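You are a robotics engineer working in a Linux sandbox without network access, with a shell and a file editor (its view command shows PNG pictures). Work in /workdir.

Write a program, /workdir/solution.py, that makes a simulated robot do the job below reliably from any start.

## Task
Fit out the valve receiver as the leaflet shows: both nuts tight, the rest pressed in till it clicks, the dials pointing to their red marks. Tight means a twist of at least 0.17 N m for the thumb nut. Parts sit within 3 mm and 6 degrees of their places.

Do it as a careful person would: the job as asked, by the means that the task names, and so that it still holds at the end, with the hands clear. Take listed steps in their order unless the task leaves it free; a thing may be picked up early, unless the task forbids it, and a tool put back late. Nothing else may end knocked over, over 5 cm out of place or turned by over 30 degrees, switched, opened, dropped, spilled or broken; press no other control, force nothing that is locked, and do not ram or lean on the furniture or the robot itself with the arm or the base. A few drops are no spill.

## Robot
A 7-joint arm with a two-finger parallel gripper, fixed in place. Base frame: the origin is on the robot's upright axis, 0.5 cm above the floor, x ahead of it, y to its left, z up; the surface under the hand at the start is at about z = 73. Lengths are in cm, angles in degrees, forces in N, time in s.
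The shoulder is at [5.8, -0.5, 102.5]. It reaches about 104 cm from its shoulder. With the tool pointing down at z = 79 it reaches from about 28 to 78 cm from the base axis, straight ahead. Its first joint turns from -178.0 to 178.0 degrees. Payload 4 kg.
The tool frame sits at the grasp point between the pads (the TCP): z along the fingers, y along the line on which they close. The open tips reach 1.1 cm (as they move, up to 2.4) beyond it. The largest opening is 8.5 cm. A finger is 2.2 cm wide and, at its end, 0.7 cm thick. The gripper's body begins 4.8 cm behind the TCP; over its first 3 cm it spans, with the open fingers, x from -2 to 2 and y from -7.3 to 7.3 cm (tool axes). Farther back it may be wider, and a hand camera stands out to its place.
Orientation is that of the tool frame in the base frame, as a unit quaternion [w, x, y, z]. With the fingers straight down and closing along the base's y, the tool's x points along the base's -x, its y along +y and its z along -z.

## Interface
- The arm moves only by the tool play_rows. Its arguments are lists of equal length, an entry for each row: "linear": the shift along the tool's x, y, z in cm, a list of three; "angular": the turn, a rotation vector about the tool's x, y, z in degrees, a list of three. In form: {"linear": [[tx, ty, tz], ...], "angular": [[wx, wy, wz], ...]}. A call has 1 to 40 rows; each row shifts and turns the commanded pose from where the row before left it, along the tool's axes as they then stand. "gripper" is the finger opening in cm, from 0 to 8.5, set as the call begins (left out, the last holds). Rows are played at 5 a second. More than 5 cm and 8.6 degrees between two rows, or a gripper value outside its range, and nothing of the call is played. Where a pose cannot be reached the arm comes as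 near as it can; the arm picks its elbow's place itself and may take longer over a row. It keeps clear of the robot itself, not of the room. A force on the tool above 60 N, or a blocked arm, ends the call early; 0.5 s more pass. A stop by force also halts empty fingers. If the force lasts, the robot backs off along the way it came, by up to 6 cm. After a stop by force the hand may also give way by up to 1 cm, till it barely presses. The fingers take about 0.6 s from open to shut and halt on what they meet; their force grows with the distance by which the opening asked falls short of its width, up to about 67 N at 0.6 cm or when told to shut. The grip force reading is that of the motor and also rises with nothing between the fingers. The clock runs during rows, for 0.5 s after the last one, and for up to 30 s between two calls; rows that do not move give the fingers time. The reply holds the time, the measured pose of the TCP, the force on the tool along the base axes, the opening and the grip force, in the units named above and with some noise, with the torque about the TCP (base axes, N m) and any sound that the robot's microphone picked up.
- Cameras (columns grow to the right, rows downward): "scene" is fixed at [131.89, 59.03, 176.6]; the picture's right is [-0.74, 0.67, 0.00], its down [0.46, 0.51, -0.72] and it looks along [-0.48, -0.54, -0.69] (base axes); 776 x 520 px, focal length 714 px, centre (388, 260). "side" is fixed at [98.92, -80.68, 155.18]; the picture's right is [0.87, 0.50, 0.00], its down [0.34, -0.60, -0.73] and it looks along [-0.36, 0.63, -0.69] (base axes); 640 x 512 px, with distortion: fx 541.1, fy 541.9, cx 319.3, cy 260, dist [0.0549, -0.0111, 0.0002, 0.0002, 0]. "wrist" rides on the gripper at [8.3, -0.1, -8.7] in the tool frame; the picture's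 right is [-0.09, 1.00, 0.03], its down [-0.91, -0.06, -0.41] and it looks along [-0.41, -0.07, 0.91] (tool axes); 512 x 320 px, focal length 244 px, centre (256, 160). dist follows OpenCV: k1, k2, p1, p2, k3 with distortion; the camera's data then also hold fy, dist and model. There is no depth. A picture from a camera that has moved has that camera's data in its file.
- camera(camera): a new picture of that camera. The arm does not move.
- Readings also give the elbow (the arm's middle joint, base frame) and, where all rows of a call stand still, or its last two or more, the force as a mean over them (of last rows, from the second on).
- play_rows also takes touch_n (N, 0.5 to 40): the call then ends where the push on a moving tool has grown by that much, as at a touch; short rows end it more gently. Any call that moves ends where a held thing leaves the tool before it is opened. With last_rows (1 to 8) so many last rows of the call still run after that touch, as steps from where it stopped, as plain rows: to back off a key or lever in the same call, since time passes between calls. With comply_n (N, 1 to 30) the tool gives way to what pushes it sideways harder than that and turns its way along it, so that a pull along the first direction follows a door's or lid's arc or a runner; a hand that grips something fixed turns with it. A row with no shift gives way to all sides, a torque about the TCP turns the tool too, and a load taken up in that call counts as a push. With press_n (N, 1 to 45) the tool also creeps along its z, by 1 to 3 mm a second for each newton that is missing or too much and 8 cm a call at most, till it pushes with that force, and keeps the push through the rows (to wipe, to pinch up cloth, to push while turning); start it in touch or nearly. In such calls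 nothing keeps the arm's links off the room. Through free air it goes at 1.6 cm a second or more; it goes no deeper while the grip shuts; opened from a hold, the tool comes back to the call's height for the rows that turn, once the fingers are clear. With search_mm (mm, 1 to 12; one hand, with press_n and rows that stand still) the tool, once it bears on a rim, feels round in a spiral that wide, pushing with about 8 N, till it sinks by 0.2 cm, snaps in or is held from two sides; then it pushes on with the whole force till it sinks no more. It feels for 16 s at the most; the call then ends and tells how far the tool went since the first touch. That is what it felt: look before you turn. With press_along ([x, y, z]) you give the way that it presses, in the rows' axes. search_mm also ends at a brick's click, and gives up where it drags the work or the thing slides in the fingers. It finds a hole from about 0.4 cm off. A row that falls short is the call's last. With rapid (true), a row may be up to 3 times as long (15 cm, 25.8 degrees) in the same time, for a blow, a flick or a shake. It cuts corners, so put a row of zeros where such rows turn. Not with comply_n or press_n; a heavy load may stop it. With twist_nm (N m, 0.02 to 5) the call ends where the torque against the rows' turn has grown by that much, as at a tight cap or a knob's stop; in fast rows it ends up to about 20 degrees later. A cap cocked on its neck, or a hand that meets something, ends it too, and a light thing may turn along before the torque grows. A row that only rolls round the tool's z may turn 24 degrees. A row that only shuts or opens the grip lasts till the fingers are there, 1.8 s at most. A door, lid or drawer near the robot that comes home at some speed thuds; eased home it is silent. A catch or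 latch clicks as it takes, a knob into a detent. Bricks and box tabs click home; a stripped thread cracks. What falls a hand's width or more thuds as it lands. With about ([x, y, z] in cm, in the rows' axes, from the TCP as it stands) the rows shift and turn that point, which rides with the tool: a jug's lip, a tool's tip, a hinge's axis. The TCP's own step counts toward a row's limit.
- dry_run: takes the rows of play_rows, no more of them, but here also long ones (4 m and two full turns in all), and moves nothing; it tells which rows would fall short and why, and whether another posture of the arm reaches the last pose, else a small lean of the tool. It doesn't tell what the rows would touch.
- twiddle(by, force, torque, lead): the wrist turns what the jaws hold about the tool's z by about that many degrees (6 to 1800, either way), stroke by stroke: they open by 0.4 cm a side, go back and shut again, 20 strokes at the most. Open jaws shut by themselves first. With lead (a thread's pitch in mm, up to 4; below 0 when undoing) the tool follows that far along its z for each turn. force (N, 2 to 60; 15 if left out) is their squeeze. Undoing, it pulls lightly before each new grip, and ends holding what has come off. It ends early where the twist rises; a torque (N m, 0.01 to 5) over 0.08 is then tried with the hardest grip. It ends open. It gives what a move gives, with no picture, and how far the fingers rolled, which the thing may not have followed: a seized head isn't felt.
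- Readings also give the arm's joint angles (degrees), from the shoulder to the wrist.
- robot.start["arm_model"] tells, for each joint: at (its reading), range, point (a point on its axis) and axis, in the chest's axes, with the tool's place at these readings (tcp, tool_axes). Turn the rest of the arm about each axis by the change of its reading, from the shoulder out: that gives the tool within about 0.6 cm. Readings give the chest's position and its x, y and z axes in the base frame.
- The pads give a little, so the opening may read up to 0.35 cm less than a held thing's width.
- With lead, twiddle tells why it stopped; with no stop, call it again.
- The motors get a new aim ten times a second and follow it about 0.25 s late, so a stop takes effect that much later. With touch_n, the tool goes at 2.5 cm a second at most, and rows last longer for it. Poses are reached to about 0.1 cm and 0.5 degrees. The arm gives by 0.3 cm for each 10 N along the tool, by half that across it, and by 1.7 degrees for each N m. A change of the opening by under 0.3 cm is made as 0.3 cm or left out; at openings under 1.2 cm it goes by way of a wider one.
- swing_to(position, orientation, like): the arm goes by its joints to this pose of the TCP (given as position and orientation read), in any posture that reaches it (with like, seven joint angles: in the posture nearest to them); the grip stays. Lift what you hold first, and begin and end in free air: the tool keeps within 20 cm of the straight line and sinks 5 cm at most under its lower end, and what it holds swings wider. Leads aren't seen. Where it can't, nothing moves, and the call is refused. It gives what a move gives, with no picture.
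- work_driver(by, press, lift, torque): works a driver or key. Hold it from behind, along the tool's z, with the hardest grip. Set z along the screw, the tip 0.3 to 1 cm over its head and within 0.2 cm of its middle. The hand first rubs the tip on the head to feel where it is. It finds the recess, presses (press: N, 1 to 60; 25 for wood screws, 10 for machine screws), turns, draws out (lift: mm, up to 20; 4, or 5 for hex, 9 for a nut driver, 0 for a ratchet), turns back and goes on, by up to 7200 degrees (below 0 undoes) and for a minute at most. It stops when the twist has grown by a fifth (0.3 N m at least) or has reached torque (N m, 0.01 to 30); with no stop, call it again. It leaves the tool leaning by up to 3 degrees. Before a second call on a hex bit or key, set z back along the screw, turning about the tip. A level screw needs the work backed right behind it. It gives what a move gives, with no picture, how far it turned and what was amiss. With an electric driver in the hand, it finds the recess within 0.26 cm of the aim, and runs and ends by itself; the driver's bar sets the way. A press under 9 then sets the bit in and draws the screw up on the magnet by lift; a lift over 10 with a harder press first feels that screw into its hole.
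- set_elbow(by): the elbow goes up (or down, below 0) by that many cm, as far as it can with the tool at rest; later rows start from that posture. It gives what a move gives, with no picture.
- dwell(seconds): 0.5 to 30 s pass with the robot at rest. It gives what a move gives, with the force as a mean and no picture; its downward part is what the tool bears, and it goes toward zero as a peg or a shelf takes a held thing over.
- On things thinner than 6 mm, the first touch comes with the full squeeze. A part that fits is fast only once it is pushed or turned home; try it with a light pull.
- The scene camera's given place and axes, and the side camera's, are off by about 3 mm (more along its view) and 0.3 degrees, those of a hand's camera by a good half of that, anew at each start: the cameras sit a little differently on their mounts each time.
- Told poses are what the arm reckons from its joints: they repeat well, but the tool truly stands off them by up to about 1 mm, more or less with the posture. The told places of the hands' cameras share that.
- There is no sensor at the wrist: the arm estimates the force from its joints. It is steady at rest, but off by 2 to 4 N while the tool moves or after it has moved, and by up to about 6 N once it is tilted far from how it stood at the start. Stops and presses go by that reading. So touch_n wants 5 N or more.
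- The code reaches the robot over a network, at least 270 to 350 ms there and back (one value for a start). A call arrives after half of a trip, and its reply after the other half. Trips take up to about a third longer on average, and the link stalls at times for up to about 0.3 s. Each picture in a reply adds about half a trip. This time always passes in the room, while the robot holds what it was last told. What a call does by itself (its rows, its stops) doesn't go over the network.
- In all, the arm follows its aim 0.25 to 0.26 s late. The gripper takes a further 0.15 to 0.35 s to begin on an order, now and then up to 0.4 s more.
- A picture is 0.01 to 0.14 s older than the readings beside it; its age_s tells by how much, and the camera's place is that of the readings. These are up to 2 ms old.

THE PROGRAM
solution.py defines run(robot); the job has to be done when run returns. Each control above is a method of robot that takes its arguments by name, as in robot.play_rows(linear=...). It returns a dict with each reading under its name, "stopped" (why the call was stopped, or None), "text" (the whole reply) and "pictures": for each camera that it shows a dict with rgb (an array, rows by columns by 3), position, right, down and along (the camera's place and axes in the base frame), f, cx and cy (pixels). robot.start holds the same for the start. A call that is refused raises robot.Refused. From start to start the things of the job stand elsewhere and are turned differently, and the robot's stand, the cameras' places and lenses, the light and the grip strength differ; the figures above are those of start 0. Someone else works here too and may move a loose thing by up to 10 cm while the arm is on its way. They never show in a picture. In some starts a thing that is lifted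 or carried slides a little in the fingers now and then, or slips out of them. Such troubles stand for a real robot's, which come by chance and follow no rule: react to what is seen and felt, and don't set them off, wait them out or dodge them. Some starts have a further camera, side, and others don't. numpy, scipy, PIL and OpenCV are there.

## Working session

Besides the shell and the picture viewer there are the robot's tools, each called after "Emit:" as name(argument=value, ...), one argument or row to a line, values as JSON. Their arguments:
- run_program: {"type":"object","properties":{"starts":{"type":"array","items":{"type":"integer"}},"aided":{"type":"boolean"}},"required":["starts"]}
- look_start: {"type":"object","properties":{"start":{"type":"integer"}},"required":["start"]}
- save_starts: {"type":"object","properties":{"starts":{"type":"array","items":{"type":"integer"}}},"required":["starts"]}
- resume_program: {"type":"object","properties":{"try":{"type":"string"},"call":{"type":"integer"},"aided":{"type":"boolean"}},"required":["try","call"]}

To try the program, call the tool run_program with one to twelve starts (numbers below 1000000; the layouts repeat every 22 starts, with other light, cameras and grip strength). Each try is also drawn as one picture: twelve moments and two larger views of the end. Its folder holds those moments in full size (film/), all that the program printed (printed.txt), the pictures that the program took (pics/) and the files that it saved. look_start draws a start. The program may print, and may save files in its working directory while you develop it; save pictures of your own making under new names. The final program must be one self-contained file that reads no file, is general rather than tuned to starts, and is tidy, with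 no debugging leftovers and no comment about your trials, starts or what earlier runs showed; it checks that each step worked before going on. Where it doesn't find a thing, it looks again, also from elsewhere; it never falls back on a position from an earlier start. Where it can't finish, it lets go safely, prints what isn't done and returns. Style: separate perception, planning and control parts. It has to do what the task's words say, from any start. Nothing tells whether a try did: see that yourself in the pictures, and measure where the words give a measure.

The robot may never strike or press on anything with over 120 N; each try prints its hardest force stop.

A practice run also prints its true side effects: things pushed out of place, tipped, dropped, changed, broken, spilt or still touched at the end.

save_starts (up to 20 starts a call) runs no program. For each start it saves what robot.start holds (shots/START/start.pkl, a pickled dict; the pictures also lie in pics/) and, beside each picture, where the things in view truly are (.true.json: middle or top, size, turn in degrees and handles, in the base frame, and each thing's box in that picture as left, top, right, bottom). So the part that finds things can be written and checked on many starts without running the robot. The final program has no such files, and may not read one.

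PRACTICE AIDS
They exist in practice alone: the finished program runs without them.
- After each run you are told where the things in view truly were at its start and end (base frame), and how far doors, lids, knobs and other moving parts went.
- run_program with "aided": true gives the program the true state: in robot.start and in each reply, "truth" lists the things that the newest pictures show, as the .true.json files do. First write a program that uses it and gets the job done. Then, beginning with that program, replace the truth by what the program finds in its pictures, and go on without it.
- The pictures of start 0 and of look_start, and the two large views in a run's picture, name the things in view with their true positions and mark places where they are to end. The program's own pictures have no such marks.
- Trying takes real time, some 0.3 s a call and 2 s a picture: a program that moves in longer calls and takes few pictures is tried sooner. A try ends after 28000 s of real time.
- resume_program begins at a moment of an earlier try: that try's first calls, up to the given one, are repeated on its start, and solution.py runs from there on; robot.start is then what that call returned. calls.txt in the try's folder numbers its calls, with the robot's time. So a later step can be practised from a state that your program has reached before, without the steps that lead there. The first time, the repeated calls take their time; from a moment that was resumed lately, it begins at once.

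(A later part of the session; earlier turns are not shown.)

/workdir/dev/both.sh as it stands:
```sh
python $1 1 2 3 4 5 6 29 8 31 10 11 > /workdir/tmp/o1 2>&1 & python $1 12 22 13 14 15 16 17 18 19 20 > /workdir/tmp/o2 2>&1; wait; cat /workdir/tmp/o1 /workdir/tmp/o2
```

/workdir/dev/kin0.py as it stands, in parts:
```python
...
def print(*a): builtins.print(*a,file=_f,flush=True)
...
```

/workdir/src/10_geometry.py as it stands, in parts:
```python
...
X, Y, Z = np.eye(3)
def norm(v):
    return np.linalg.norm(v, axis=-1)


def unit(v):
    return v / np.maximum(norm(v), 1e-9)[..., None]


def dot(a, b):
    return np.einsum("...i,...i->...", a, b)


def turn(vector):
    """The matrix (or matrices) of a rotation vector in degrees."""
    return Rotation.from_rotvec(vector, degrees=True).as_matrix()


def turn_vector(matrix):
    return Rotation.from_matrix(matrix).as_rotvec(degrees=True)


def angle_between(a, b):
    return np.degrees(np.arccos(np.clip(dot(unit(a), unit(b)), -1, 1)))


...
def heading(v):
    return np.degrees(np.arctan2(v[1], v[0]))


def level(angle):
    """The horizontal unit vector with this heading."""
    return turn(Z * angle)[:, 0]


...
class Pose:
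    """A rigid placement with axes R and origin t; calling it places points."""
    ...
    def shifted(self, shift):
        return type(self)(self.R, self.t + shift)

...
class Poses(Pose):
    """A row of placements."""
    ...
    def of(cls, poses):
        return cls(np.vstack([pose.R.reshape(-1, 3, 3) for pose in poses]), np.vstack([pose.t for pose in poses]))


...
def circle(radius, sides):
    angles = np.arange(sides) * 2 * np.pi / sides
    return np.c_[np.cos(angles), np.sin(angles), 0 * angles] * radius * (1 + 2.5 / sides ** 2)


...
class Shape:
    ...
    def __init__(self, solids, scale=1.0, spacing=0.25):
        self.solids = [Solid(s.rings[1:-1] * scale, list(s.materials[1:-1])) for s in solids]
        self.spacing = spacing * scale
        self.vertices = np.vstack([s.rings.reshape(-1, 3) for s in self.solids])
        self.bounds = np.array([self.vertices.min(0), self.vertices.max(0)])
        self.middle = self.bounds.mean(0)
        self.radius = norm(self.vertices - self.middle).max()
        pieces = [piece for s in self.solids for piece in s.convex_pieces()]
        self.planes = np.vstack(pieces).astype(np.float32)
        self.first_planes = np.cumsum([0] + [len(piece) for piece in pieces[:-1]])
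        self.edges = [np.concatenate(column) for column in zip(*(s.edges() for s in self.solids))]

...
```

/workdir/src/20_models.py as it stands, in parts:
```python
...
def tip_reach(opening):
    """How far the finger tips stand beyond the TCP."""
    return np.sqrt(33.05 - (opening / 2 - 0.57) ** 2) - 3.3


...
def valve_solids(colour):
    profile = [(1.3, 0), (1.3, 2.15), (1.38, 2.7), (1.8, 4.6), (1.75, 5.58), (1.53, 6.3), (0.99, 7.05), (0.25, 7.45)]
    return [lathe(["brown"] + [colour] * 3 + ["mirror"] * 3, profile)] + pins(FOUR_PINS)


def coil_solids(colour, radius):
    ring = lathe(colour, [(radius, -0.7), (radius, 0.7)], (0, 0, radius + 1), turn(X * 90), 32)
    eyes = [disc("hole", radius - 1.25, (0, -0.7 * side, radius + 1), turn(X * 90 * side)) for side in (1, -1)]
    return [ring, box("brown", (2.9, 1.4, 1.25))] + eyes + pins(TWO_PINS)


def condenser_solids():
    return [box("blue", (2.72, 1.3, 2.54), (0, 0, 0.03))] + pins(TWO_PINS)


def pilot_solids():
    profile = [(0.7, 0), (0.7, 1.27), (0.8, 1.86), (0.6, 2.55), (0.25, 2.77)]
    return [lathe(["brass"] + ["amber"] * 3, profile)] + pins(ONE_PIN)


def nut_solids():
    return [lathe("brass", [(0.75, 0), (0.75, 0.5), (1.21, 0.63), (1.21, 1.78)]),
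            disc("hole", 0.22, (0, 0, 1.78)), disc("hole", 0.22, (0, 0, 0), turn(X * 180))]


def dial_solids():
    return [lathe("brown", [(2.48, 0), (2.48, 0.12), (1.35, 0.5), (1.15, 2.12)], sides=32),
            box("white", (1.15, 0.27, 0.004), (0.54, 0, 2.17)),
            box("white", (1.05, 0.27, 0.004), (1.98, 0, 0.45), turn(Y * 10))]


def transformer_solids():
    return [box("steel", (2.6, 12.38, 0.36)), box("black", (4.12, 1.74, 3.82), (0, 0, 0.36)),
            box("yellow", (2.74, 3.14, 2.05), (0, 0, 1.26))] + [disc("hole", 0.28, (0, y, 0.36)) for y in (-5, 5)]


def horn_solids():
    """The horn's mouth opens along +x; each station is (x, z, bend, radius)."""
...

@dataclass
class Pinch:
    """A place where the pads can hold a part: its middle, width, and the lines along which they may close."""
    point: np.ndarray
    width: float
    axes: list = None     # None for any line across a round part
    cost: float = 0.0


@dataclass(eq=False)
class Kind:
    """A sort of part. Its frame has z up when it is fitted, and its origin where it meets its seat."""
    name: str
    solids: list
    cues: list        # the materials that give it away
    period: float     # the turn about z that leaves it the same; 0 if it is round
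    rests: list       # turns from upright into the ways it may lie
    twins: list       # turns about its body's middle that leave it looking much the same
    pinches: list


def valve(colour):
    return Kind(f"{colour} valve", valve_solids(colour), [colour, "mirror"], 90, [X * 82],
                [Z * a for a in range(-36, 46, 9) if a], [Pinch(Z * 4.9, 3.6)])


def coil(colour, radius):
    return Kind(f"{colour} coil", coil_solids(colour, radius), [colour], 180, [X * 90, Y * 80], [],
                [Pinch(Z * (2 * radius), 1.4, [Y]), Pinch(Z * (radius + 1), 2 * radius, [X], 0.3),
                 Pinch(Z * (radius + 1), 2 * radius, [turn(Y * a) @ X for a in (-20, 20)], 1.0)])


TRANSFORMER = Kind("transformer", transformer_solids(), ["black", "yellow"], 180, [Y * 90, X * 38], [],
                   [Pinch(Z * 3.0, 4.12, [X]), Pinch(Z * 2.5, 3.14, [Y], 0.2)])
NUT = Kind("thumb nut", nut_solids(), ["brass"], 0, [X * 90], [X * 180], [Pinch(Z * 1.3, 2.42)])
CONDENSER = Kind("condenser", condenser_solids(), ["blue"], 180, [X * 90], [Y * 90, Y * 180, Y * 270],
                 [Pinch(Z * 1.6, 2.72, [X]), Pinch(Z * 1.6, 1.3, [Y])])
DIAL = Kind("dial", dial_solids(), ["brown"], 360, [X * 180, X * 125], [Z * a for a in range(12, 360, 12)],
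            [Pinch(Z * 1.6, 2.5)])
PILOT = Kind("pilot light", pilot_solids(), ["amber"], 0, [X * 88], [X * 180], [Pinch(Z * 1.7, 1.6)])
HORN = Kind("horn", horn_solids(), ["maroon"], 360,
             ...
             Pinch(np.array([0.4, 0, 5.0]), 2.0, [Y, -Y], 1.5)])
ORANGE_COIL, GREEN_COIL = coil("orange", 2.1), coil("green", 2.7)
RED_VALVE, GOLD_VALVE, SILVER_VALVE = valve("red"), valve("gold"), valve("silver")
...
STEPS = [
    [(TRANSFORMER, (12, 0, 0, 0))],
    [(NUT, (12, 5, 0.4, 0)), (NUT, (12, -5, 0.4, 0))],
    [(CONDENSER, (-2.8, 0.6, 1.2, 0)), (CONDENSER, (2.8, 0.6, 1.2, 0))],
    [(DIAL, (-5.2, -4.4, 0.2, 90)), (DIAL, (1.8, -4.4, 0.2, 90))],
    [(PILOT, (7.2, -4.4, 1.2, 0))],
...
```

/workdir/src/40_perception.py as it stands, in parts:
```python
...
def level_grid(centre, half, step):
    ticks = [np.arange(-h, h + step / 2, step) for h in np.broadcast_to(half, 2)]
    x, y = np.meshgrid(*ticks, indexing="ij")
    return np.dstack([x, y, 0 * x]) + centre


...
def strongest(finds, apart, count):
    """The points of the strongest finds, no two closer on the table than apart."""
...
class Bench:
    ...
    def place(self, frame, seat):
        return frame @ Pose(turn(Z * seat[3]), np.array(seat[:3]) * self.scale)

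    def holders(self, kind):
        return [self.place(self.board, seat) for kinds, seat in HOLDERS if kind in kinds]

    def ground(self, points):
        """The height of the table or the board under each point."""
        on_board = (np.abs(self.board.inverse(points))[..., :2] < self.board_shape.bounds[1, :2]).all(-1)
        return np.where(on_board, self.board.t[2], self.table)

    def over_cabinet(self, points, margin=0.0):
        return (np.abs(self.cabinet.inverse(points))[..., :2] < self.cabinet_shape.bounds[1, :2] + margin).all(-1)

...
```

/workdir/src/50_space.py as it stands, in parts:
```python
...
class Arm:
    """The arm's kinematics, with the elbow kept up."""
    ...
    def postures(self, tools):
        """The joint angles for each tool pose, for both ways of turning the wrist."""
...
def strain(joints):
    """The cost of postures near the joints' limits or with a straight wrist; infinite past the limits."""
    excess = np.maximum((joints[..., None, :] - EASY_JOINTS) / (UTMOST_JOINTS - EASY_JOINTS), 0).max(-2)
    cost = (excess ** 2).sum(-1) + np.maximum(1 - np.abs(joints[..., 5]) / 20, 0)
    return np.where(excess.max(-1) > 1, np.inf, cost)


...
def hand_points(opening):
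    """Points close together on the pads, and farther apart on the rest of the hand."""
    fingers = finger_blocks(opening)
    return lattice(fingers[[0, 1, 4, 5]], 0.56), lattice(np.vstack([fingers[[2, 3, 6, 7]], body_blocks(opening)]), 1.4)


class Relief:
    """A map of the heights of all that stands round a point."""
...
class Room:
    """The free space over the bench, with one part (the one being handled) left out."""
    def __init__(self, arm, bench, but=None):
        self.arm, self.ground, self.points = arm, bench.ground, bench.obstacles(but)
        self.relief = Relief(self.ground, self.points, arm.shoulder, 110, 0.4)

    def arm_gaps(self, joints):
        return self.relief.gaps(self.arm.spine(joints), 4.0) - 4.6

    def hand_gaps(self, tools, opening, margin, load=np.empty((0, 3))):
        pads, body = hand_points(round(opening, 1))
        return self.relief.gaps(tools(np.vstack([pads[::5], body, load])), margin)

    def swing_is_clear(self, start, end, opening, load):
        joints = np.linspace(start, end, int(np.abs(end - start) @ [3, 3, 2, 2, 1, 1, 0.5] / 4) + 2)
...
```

```bash
cd /workdir && python - <<'E'
p='src/20_models.py';s=open(p).read()
a=s.index('@dataclass\nclass Pinch');b=s.index('ORANGE_COIL, GREEN_COIL =')
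s=s[:a]+'''@dataclass
class Pinch:
    """A place where the pads can hold a part, and the lines along which they get a firm hold there."""
    point: np.ndarray
    axes: list = None     # None for any line across a round part
    cost: float = 0.0


@dataclass(eq=False)
class Kind:
    """A sort of part. Its frame has z up when it is fitted, and its origin where it meets its seat."""
    name: str
    solids: list
    cues: list        # the materials that give it away
    period: int       # the turn about z that leaves it the same; 0 for any
    rests: list       # turns from upright into the ways it may lie
    twins: list       # turns about its body's middle that leave it looking much the same
    pinches: list

    @property
    def is_round(self):
        return all(pinch.axes is None for pinch in self.pinches)


def valve(colour):
    return Kind(f"{colour} valve", valve_solids(colour), [colour, "mirror"], 90, [X * 82],
                [Z * a for a in range(-36, 46, 9) if a], [Pinch(Z * 4.9), Pinch(Z * 1.2, None, 1.0)])


def coil(colour, radius):
    return Kind(f"{colour} coil", coil_solids(colour, radius), [colour], 180, [X * 90, Y * 80], [],
                [Pinch(Z * 2 * radius, [Y]), Pinch(Z * (radius + 1), [X], 0.3),
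                 Pinch(Z * (radius + 1), [turn(Y * a) @ X for a in (-20, 20)], 1.0)])


TRANSFORMER = Kind("transformer", transformer_solids(), ["black", "yellow"], 180, [Y * 90, X * 38], [],
                   [Pinch(Z * 3.0, [X]), Pinch(Z * 2.5, [Y], 0.2)])
NUT = Kind("thumb nut", nut_solids(), ["brass"], 0, [X * 90], [X * 180], [Pinch(Z * 1.3)])
CONDENSER = Kind("condenser", condenser_solids(), ["blue"], 180, [X * 90], [Y * 90, Y * 180, Y * 270],
                 [Pinch(Z * 1.6, [X, Y])])
DIAL = Kind("dial", dial_solids(), ["brown"], 360, [X * 180, X * 125], [Z * a for a in range(12, 360, 12)],
            [Pinch(Z * 1.75)])
PILOT = Kind("pilot light", pilot_solids(), ["amber"], 0, [X * 88], [X * 180], [Pinch(Z * 1.5)])
HORN = Kind("horn", horn_solids(), ["maroon"], 360,
            [Y * 90] + [turn_vector(turn(X * 75 * side) @ turn(Z * 15 * side)) for side in (1, -1)], [],
            [Pinch(Z * 0.9), Pinch(Z * 3.0, None, 0.5), Pinch(np.array([0.4, 0, 5.0]), [Y, -Y], 1.5),
             Pinch(np.array([5.3, 0, 6.35]), [Y, -Y], 2.5)])
'''+s[b:]
open(p,'w').write(s)
E
cat > src/55_transfers.py <<'E'


# ======================================================================================
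# Planning: how to hold a part so that it can be both taken and put in its place
# ======================================================================================

# By how much the fingers may open beyond a part's width, with the room wanted round them and the cost.
CLEARANCES = [(0.45, 0.0, 1.5), (0.9, 0.15, 0.5), (1.8, 0.35, 0.0)]
# How far the finger tips reach past the middle of a pinch, and how far to its side the pads stand.
PAD_PLACES = np.array([(1.3, 0), (0.9, 0), *product((0.6, 0.35, 0.1), (0, -0.4, 0.4, -0.75, 0.75)), (-0.15, 0)])
RELAY_COST = 1.0


class Grips:
    """Ways to hold a part: tool poses in its frame, and the pinches' middles in the tool frame."""

    def __init__(self, tools, contacts, widths, costs, period):
        self.tools, self.contacts, self.widths, self.costs = tools, contacts, widths, costs
        self.twins = [Pose(turn(Z * angle)) for angle in range(0, 360, period or 15)]

    @classmethod
    def along(cls, part, lines, down, leans, period):
        """Grips that close along lines (point, axis, cost), with the tool leaning about each."""
        columns = []
        for point, axis, cost in lines:
            offsets = part.shape.cloud - point
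            along = offsets @ axis
            along = along[dot(offsets, offsets) - along ** 2 < 1.1]
            width = round(np.ptp(along), 1)
            contacts = np.c_[PAD_PLACES[:, 1], 0 * PAD_PLACES[:, 0], tip_reach(min(width, 8.5)) - PAD_PLACES[:, 0]]
            costs = cost + 0.7 * (1.3 - PAD_PLACES[:, 0]) ** 2 + 0.5 * np.abs(PAD_PLACES[:, 1])
            for ahead in turn(np.outer(leans, axis)) @ unit(down - axis * (axis @ down)) if width < 8.1 else []:
                R = np.c_[np.cross(axis, ahead), axis, ahead]
                columns.append(([R] * len(costs), point + axis * (along.min() + along.max()) / 2 - contacts @ R.T,
                                contacts, [width] * len(costs), costs))
        R, t, *others = map(np.concatenate, zip(*columns))
        return cls(Poses(R, t), *others, period)

    @classmethod
    def firm(cls, part):
        """The grips in which a part stays as it is."""
        fan = [level(roll_of(part) + angle) for angle in range(0, part.kind.period or 15, 15)]
        lines = [(pinch.point * part.shape.scale, axis, pinch.cost)
                 for pinch in part.kind.pinches for axis in pinch.axes or fan]
        leans = [0] + [side * a for a in (12, 24, 35, 45, 55, 65, 78, 90, 105, 120, 140, 180) for side in (1, -1)]
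        return cls.along(part, lines, -Z, leans, part.kind.period)

    @classmethod
    def makeshift(cls, part):
        """Grips from any side, for getting a part out of an awkward place; it may turn in them."""
        lines = []
        for pinch, angle, tilt in product(part.kind.pinches, range(0, 360, 15), (0, -14, 14, -28, 28)):
            axis = unit(level(angle) + Z * np.tan(np.radians(tilt))) @ part.pose.R
            firm = np.abs(np.array(pinch.axes) @ axis).max() if pinch.axes else norm(axis[:2])
            lines.append((pinch.point * part.shape.scale, axis, 1 + 1.5 * np.arccos(min(firm, 1))))
        return cls.along(part, lines, -part.pose.R[2], (0, -14, 14, -28, 28, -45, 45, -60, 60), 360)

    @classmethod
    def present(cls, part, hold):
        """The one grip in which a part is being held."""
        return cls(Poses.of([hold.pose.inverse]), hold.contact[None], np.array([round(hold.width, 1)]), np.zeros(1),
                   part.kind.period)


def roll_of(part):
    """The heading, in a lying part's own frame, of the level line across it."""
    return heading(np.cross(part.pose.R[2], Z)) if abs(part.pose.axis[2]) < 0.9 else 0


@dataclass
class Hold:
    """How a part sits in the hand: its pose and the pinch's middle in the tool frame."""
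    pose: Pose
    contact: np.ndarray
    width: float


@dataclass
class Stance:
    """Where the hand takes or leaves a part, and how far it may open there."""
    cost: float
    part: Pose = None
    hold: Hold = None
    wrist_way: int = 0
    opening: float = 0.0

    @property
    def tool(self):
        return self.part @ self.hold.pose.inverse


class Site:
    """A place of a part, and what each of the wanted grips costs there."""

    def __init__(self, room, part, pose, grips, lean_cost, wanted=True):
        self.room, self.pose, self.grips = room, pose, grips
        self.tools = Poses.of([pose @ twin @ grips.tools for twin in grips.twins])
        self.widths = np.tile(grips.widths, len(grips.twins))
        self.around = room.close_up(pose(part.shape.middle))
        self.itself = Relief(lambda grid: 0 * grid[..., 2], pose(part.shape.cloud), pose(part.shape.middle), 9, 0.1)
        leans, tilts = angle_between(self.tools.axis, -Z), self.tools.R[:, 2, 1]
        possible = np.resize(wanted, len(leans)) & (leans < 92) & (np.abs(tilts) < 0.6)
        self.all_costs = np.where(possible, lean_cost * (leans / 45) ** 2 + 6 * tilts ** 2, np.inf)
        self.ways, self.openings = np.zeros(len(leans), int), np.zeros(len(leans))
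        for more_costs in (self.posture_costs, self.pad_costs, self.body_costs):
            chosen = np.flatnonzero(np.isfinite(self.all_costs))
            for width in set(self.widths[chosen]):
                group = chosen[self.widths[chosen] == width]
                for batch in np.array_split(group, len(group) // 500 + 1):
                    self.all_costs[batch] += more_costs(batch, width)
        self.costs = self.all_costs.reshape(len(grips.twins), -1).min(0)

    def posture_costs(self, batch, _):
        low, high = (self.room.arm.postures(self.tools[batch].shifted(Z * height)) for height in (0, 3.0))
        costs = np.where(np.abs(high - low).max(-1) < 40, np.maximum(strain(low), strain(high)), np.inf)
        self.ways[batch] = costs.argmin(0)
        return np.where(self.room.arm_gaps(low[0]) > 0.5, costs.min(0), np.inf)

    def pad_costs(self, batch, width):
        tools, costs = self.tools[batch], np.full(len(batch), np.inf)
        gaps = self.around.gaps(tools(hand_points(width)[0]), 0.0)
        fitting = np.flatnonzero(gaps > 0.08)
        fitting = fitting[self.itself.gaps(tools[fitting](hand_points(round(width + 0.6, 1))[0]), 0.1) > 0]
        for extra, margin, cost in CLEARANCES:
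            opening = min(round(width + extra, 2), 8.5)
            fitting = fitting[self.around.gaps(tools[fitting](hand_points(opening)[0]), margin) > 0.08]
            costs[fitting], self.openings[batch[fitting]] = cost, opening
        return costs + 2 * np.maximum(0.3 - gaps, 0)

    def body_costs(self, batch, width):
        points = self.tools[batch](hand_points(min(round(width + 0.9, 1), 8.5))[1])
        gaps = np.minimum(self.room.relief.gaps(points, 0.4), self.itself.gaps(points, 0.1))
        cramped = self.room.relief.gaps(points, 1.0) < 0.7
        self.openings[batch[cramped]] = np.minimum(self.openings[batch[cramped]], width + 0.9)
        return np.where(gaps > 0.2, 0.8 * cramped, np.inf)

    def best(self, other_costs=0.0):
        """The stance for the grip that costs least, together with what it costs elsewhere."""
        grips = self.grips
        costs = grips.costs + self.costs + other_costs
        grip = costs.argmin()
        twin = self.all_costs[grip::len(costs)].argmin()
        index = twin * len(costs) + grip
        hold = Hold(grips.tools[grip].inverse, grips.contacts[grip], grips.widths[grip])
        return Stance(costs[grip], self.pose @ grips.twins[twin], hold, self.ways[index], self.openings[index])


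class Planner:
    """Plans the way of one part to its seat: straight there, or by a place where it is laid down and taken anew."""

    def __init__(self, arm, bench, part, seat):
        self.bench, self.part, self.seat = bench, part, seat
        self.room = Room(arm, bench, part)
        self.firm = Grips.firm(part)
        self.lean_cost = 4 if part.kind is NUT else 1
        self.goal = self.site(seat, self.firm, self.lean_cost)

    def site(self, pose, grips, lean_cost=0.5, wanted=True):
        return Site(self.room, self.part, pose, grips, lean_cost, wanted)

    def free_spots(self, count):
        """Level places in easy reach with much room round them."""
        bench, shoulder = self.bench, self.room.arm.shoulder
        grid = bench.board(level_grid((0, -6, 0), (42, 18), 1.0)).reshape(-1, 3)
        grid[:, 2] = bench.ground(grid)
        size = self.part.shape.radius + 1
        rings = grid[:, None] + circle(size, 12)
        even = (np.ptp(bench.ground(rings), axis=1) < 0.1) & bench.on_table(grid[:, None] + circle(size + 6, 12)).all(1)
        scores = sum(self.room.relief.gaps(grid[:, None], size + margin) > -height
                     for margin, height in ((0, 0.1), (1.5, 0.1), (3, 1), (5, 2), (8, 4), (12, 8)))
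        scores = np.where(even & (self.room.relief.gaps(grid[:, None], size - 0.5) > -0.1), scores, -np.inf)
        scores = scores - np.abs(norm((grid - shoulder)[:, :2]) - 52) / 5
        return strongest([find for find in zip(scores, grid) if np.isfinite(find[0])], 8, count)

    @cached_property
    def relays(self):
        """Poses in which the part may be laid down, each with the cost of getting it from there to its seat."""
        part, kind = self.part, self.part.kind
        rests = [turn(kind.rests[0]) @ turn(Z * -roll_of(part) * kind.is_round)]
        if kind in (TRANSFORMER, NUT, DIAL):
            rests = [np.eye(3)] + rests * (part.pose.axis[2] < -0.5)
        poses = [Pose(R @ rest, spot) @ Pose(t=-part.shape.middle) for spot in self.free_spots(4) for rest in rests
                 for R in turn(np.outer(range(0, 360, 30), Z))]
        poses = [pose.shifted(Z * (pose(part.shape.middle)[2] - pose(part.shape.vertices)[:, 2].min())) for pose in poses]
        if kind is HORN:
            poses += [self.bench.holders(kind)[0] @ Pose(turn(Z * angle)) for angle in range(0, 360, 90)]
        wanted = self.firm.costs + self.goal.costs < 6
        return sorted(((self.site(pose, self.firm, wanted=wanted).best(self.goal.costs).cost, pose) for pose in poses),
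                      key=lambda relay: relay[0])

    def by_relay(self, grips, costs_so_far, to_beat):
        """The best site for laying the part down and the cost of going on from there, if it beats a cost."""
        best = None
        for onward, pose in self.relays:
            if onward + (grips.costs + costs_so_far).min() / 2 + 0.3 >= to_beat:
                break
            site = self.site(pose, grips, wanted=np.isfinite(costs_so_far))
            cost = onward + site.best(costs_so_far).cost / 2
            if cost < to_beat:
                best, to_beat = site, cost
        return best, to_beat

    def taking(self):
        """The stance for taking the part."""
        source = self.site(self.part.pose, self.firm)
        best = source.best(self.goal.costs)
        for makeshift in (False, True):
            if best.cost < 4 + 1.5 * makeshift:
                break
            if makeshift:
                source = self.site(self.part.pose, Grips.makeshift(self.part))
            relay, cost = self.by_relay(source.grips, source.costs, best.cost - RELAY_COST)
            if relay:
                best = source.best(relay.costs)
                best.cost = cost + RELAY_COST
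                best.note = ('makeshift' if makeshift else 'relay')  #dbg
        return best
E
python - <<'E'
p='/workdir/src/10_geometry.py';s=open(p).read()
s=s.replace("        self.spacing = spacing * scale\n","        self.scale, self.spacing = scale, spacing * scale\n");open(p,'w').write(s)
p='/workdir/src/50_space.py';s=open(p).read()
s=s.replace('''arm.shoulder, 110, 0.4)
''','''arm.shoulder, 110, 0.4)
        self.close_ups = {}

    def close_up(self, point):
        """A finer relief round a point."""
        key = tuple(np.round(point[:2]))
        if key not in self.close_ups:
            self.close_ups[key] = Relief(self.ground, self.points, point, 13, 0.1)
        return self.close_ups[key]
''');open(p,'w').write(s)
p='/workdir/src/40_perception.py';s=open(p).read()
s=s.replace('''    def over_cabinet(self''','''    def on_table(self, points):
        sides = ConvexHull(self.table_outline[:, :2]).equations
        return (points[..., :2] @ sides[:, :2].T + sides[:, 2] < 0).all(-1)

    def over_cabinet(self''',1);open(p,'w').write(s)
E
cat > dev/testplan.py <<'E'
from lib import *
arm=Arm({'chest position':[0,0,102.48]})
for s in map(int,sys.argv[1:]):
    B=bench(s);seats=[seat for st in STEPS for _,seat in st];out=[];t=time.time()
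    for p in B.parts:
        if p.pose:
            P=p.pose(p.shape.vertices);p.pose=p.pose.shifted(Z*max(0,(B.ground(P)-P[:,2]).max()))
    for p,seat in zip(B.parts,seats):
        goal=B.place(B.cabinet,seat)
        if p.pose is None:p.pose=goal;continue
        P=Planner(arm,B,p,goal);T=P.taking();n=p.kind.name[:5]
        if np.isfinite(T.cost):
            if T.cost>3:out.append(f'{n} {getattr(T,"note","d")[0]}{T.cost:.1f}')
        else:out.append(f'{n.upper()} X[goal {P.goal.best().cost:.1f} relay {P.relays[0][0]:.1f}]')
        p.pose=goal
    print(s,f'{time.time()-t:.0f}s',' '.join(out),flush=True)
E
sh dev/both.sh dev/testplan.py
```

```text
1 11s conde r4.7 conde m5.6 pilot r4.3 orang r6.2 horn r4.3
2 8s conde m5.7 conde d3.2 pilot m5.5 orang m5.3 horn d3.7
3 7s thumb d3.5 conde m5.3 conde m5.3 pilot m5.3 orang d3.3
4 10s conde r4.1 conde r4.0 pilot r4.1 ORANG X[goal 0.2 relay 3.5] red v d3.3 HORN X[goal inf relay inf]
5 9s conde r4.6 conde r4.2 pilot m6.0 orang r5.6 red v r3.0 silve r4.0
6 6s conde r5.0 conde r4.6 orang r4.9
29 9s CONDE X[goal 0.1 relay 2.6] conde r5.3 pilot d3.6 gold  d3.6 silve m5.2 horn d3.5
8 7s conde m5.7 conde m5.6 pilot r4.1 orang r6.2
31 9s conde m5.5 conde m5.2 orang m6.1 red v m3.9 silve r3.5
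10 8s conde r4.7 conde r5.0 pilot r4.3 orang r4.8
11 7s conde m5.5 conde m5.8 pilot r3.9 orang d4.2 silve d3.7 horn d3.7
12 9s conde r4.5 pilot m5.2 orang d3.6 silve r4.3 horn r4.2
22 8s conde m6.1 conde r5.0 pilot d3.4 orang d4.1 silve r4.2 horn r3.8
13 7s conde d4.1 CONDE X[goal 0.1 relay 2.9] pilot d3.6 orang r4.4 silve d3.0
14 8s thumb d3.5 conde m5.6 conde r4.1
15 7s conde m5.4 conde d3.3 pilot d3.6 ORANG X[goal 0.0 relay 2.9]
16 10s conde r4.8 conde d3.2 pilot m5.6 red v r3.2 horn r5.6
17 8s conde r5.6 pilot r4.5 red v r3.8
18 10s conde m5.5 conde m5.3 pilot m5.2 orang m5.0
19 8s conde r4.7 conde r4.5 pilot m5.5 orang r5.0
20 6s conde d3.6 conde r4.8 pilot r3.8 orang d3.6
```

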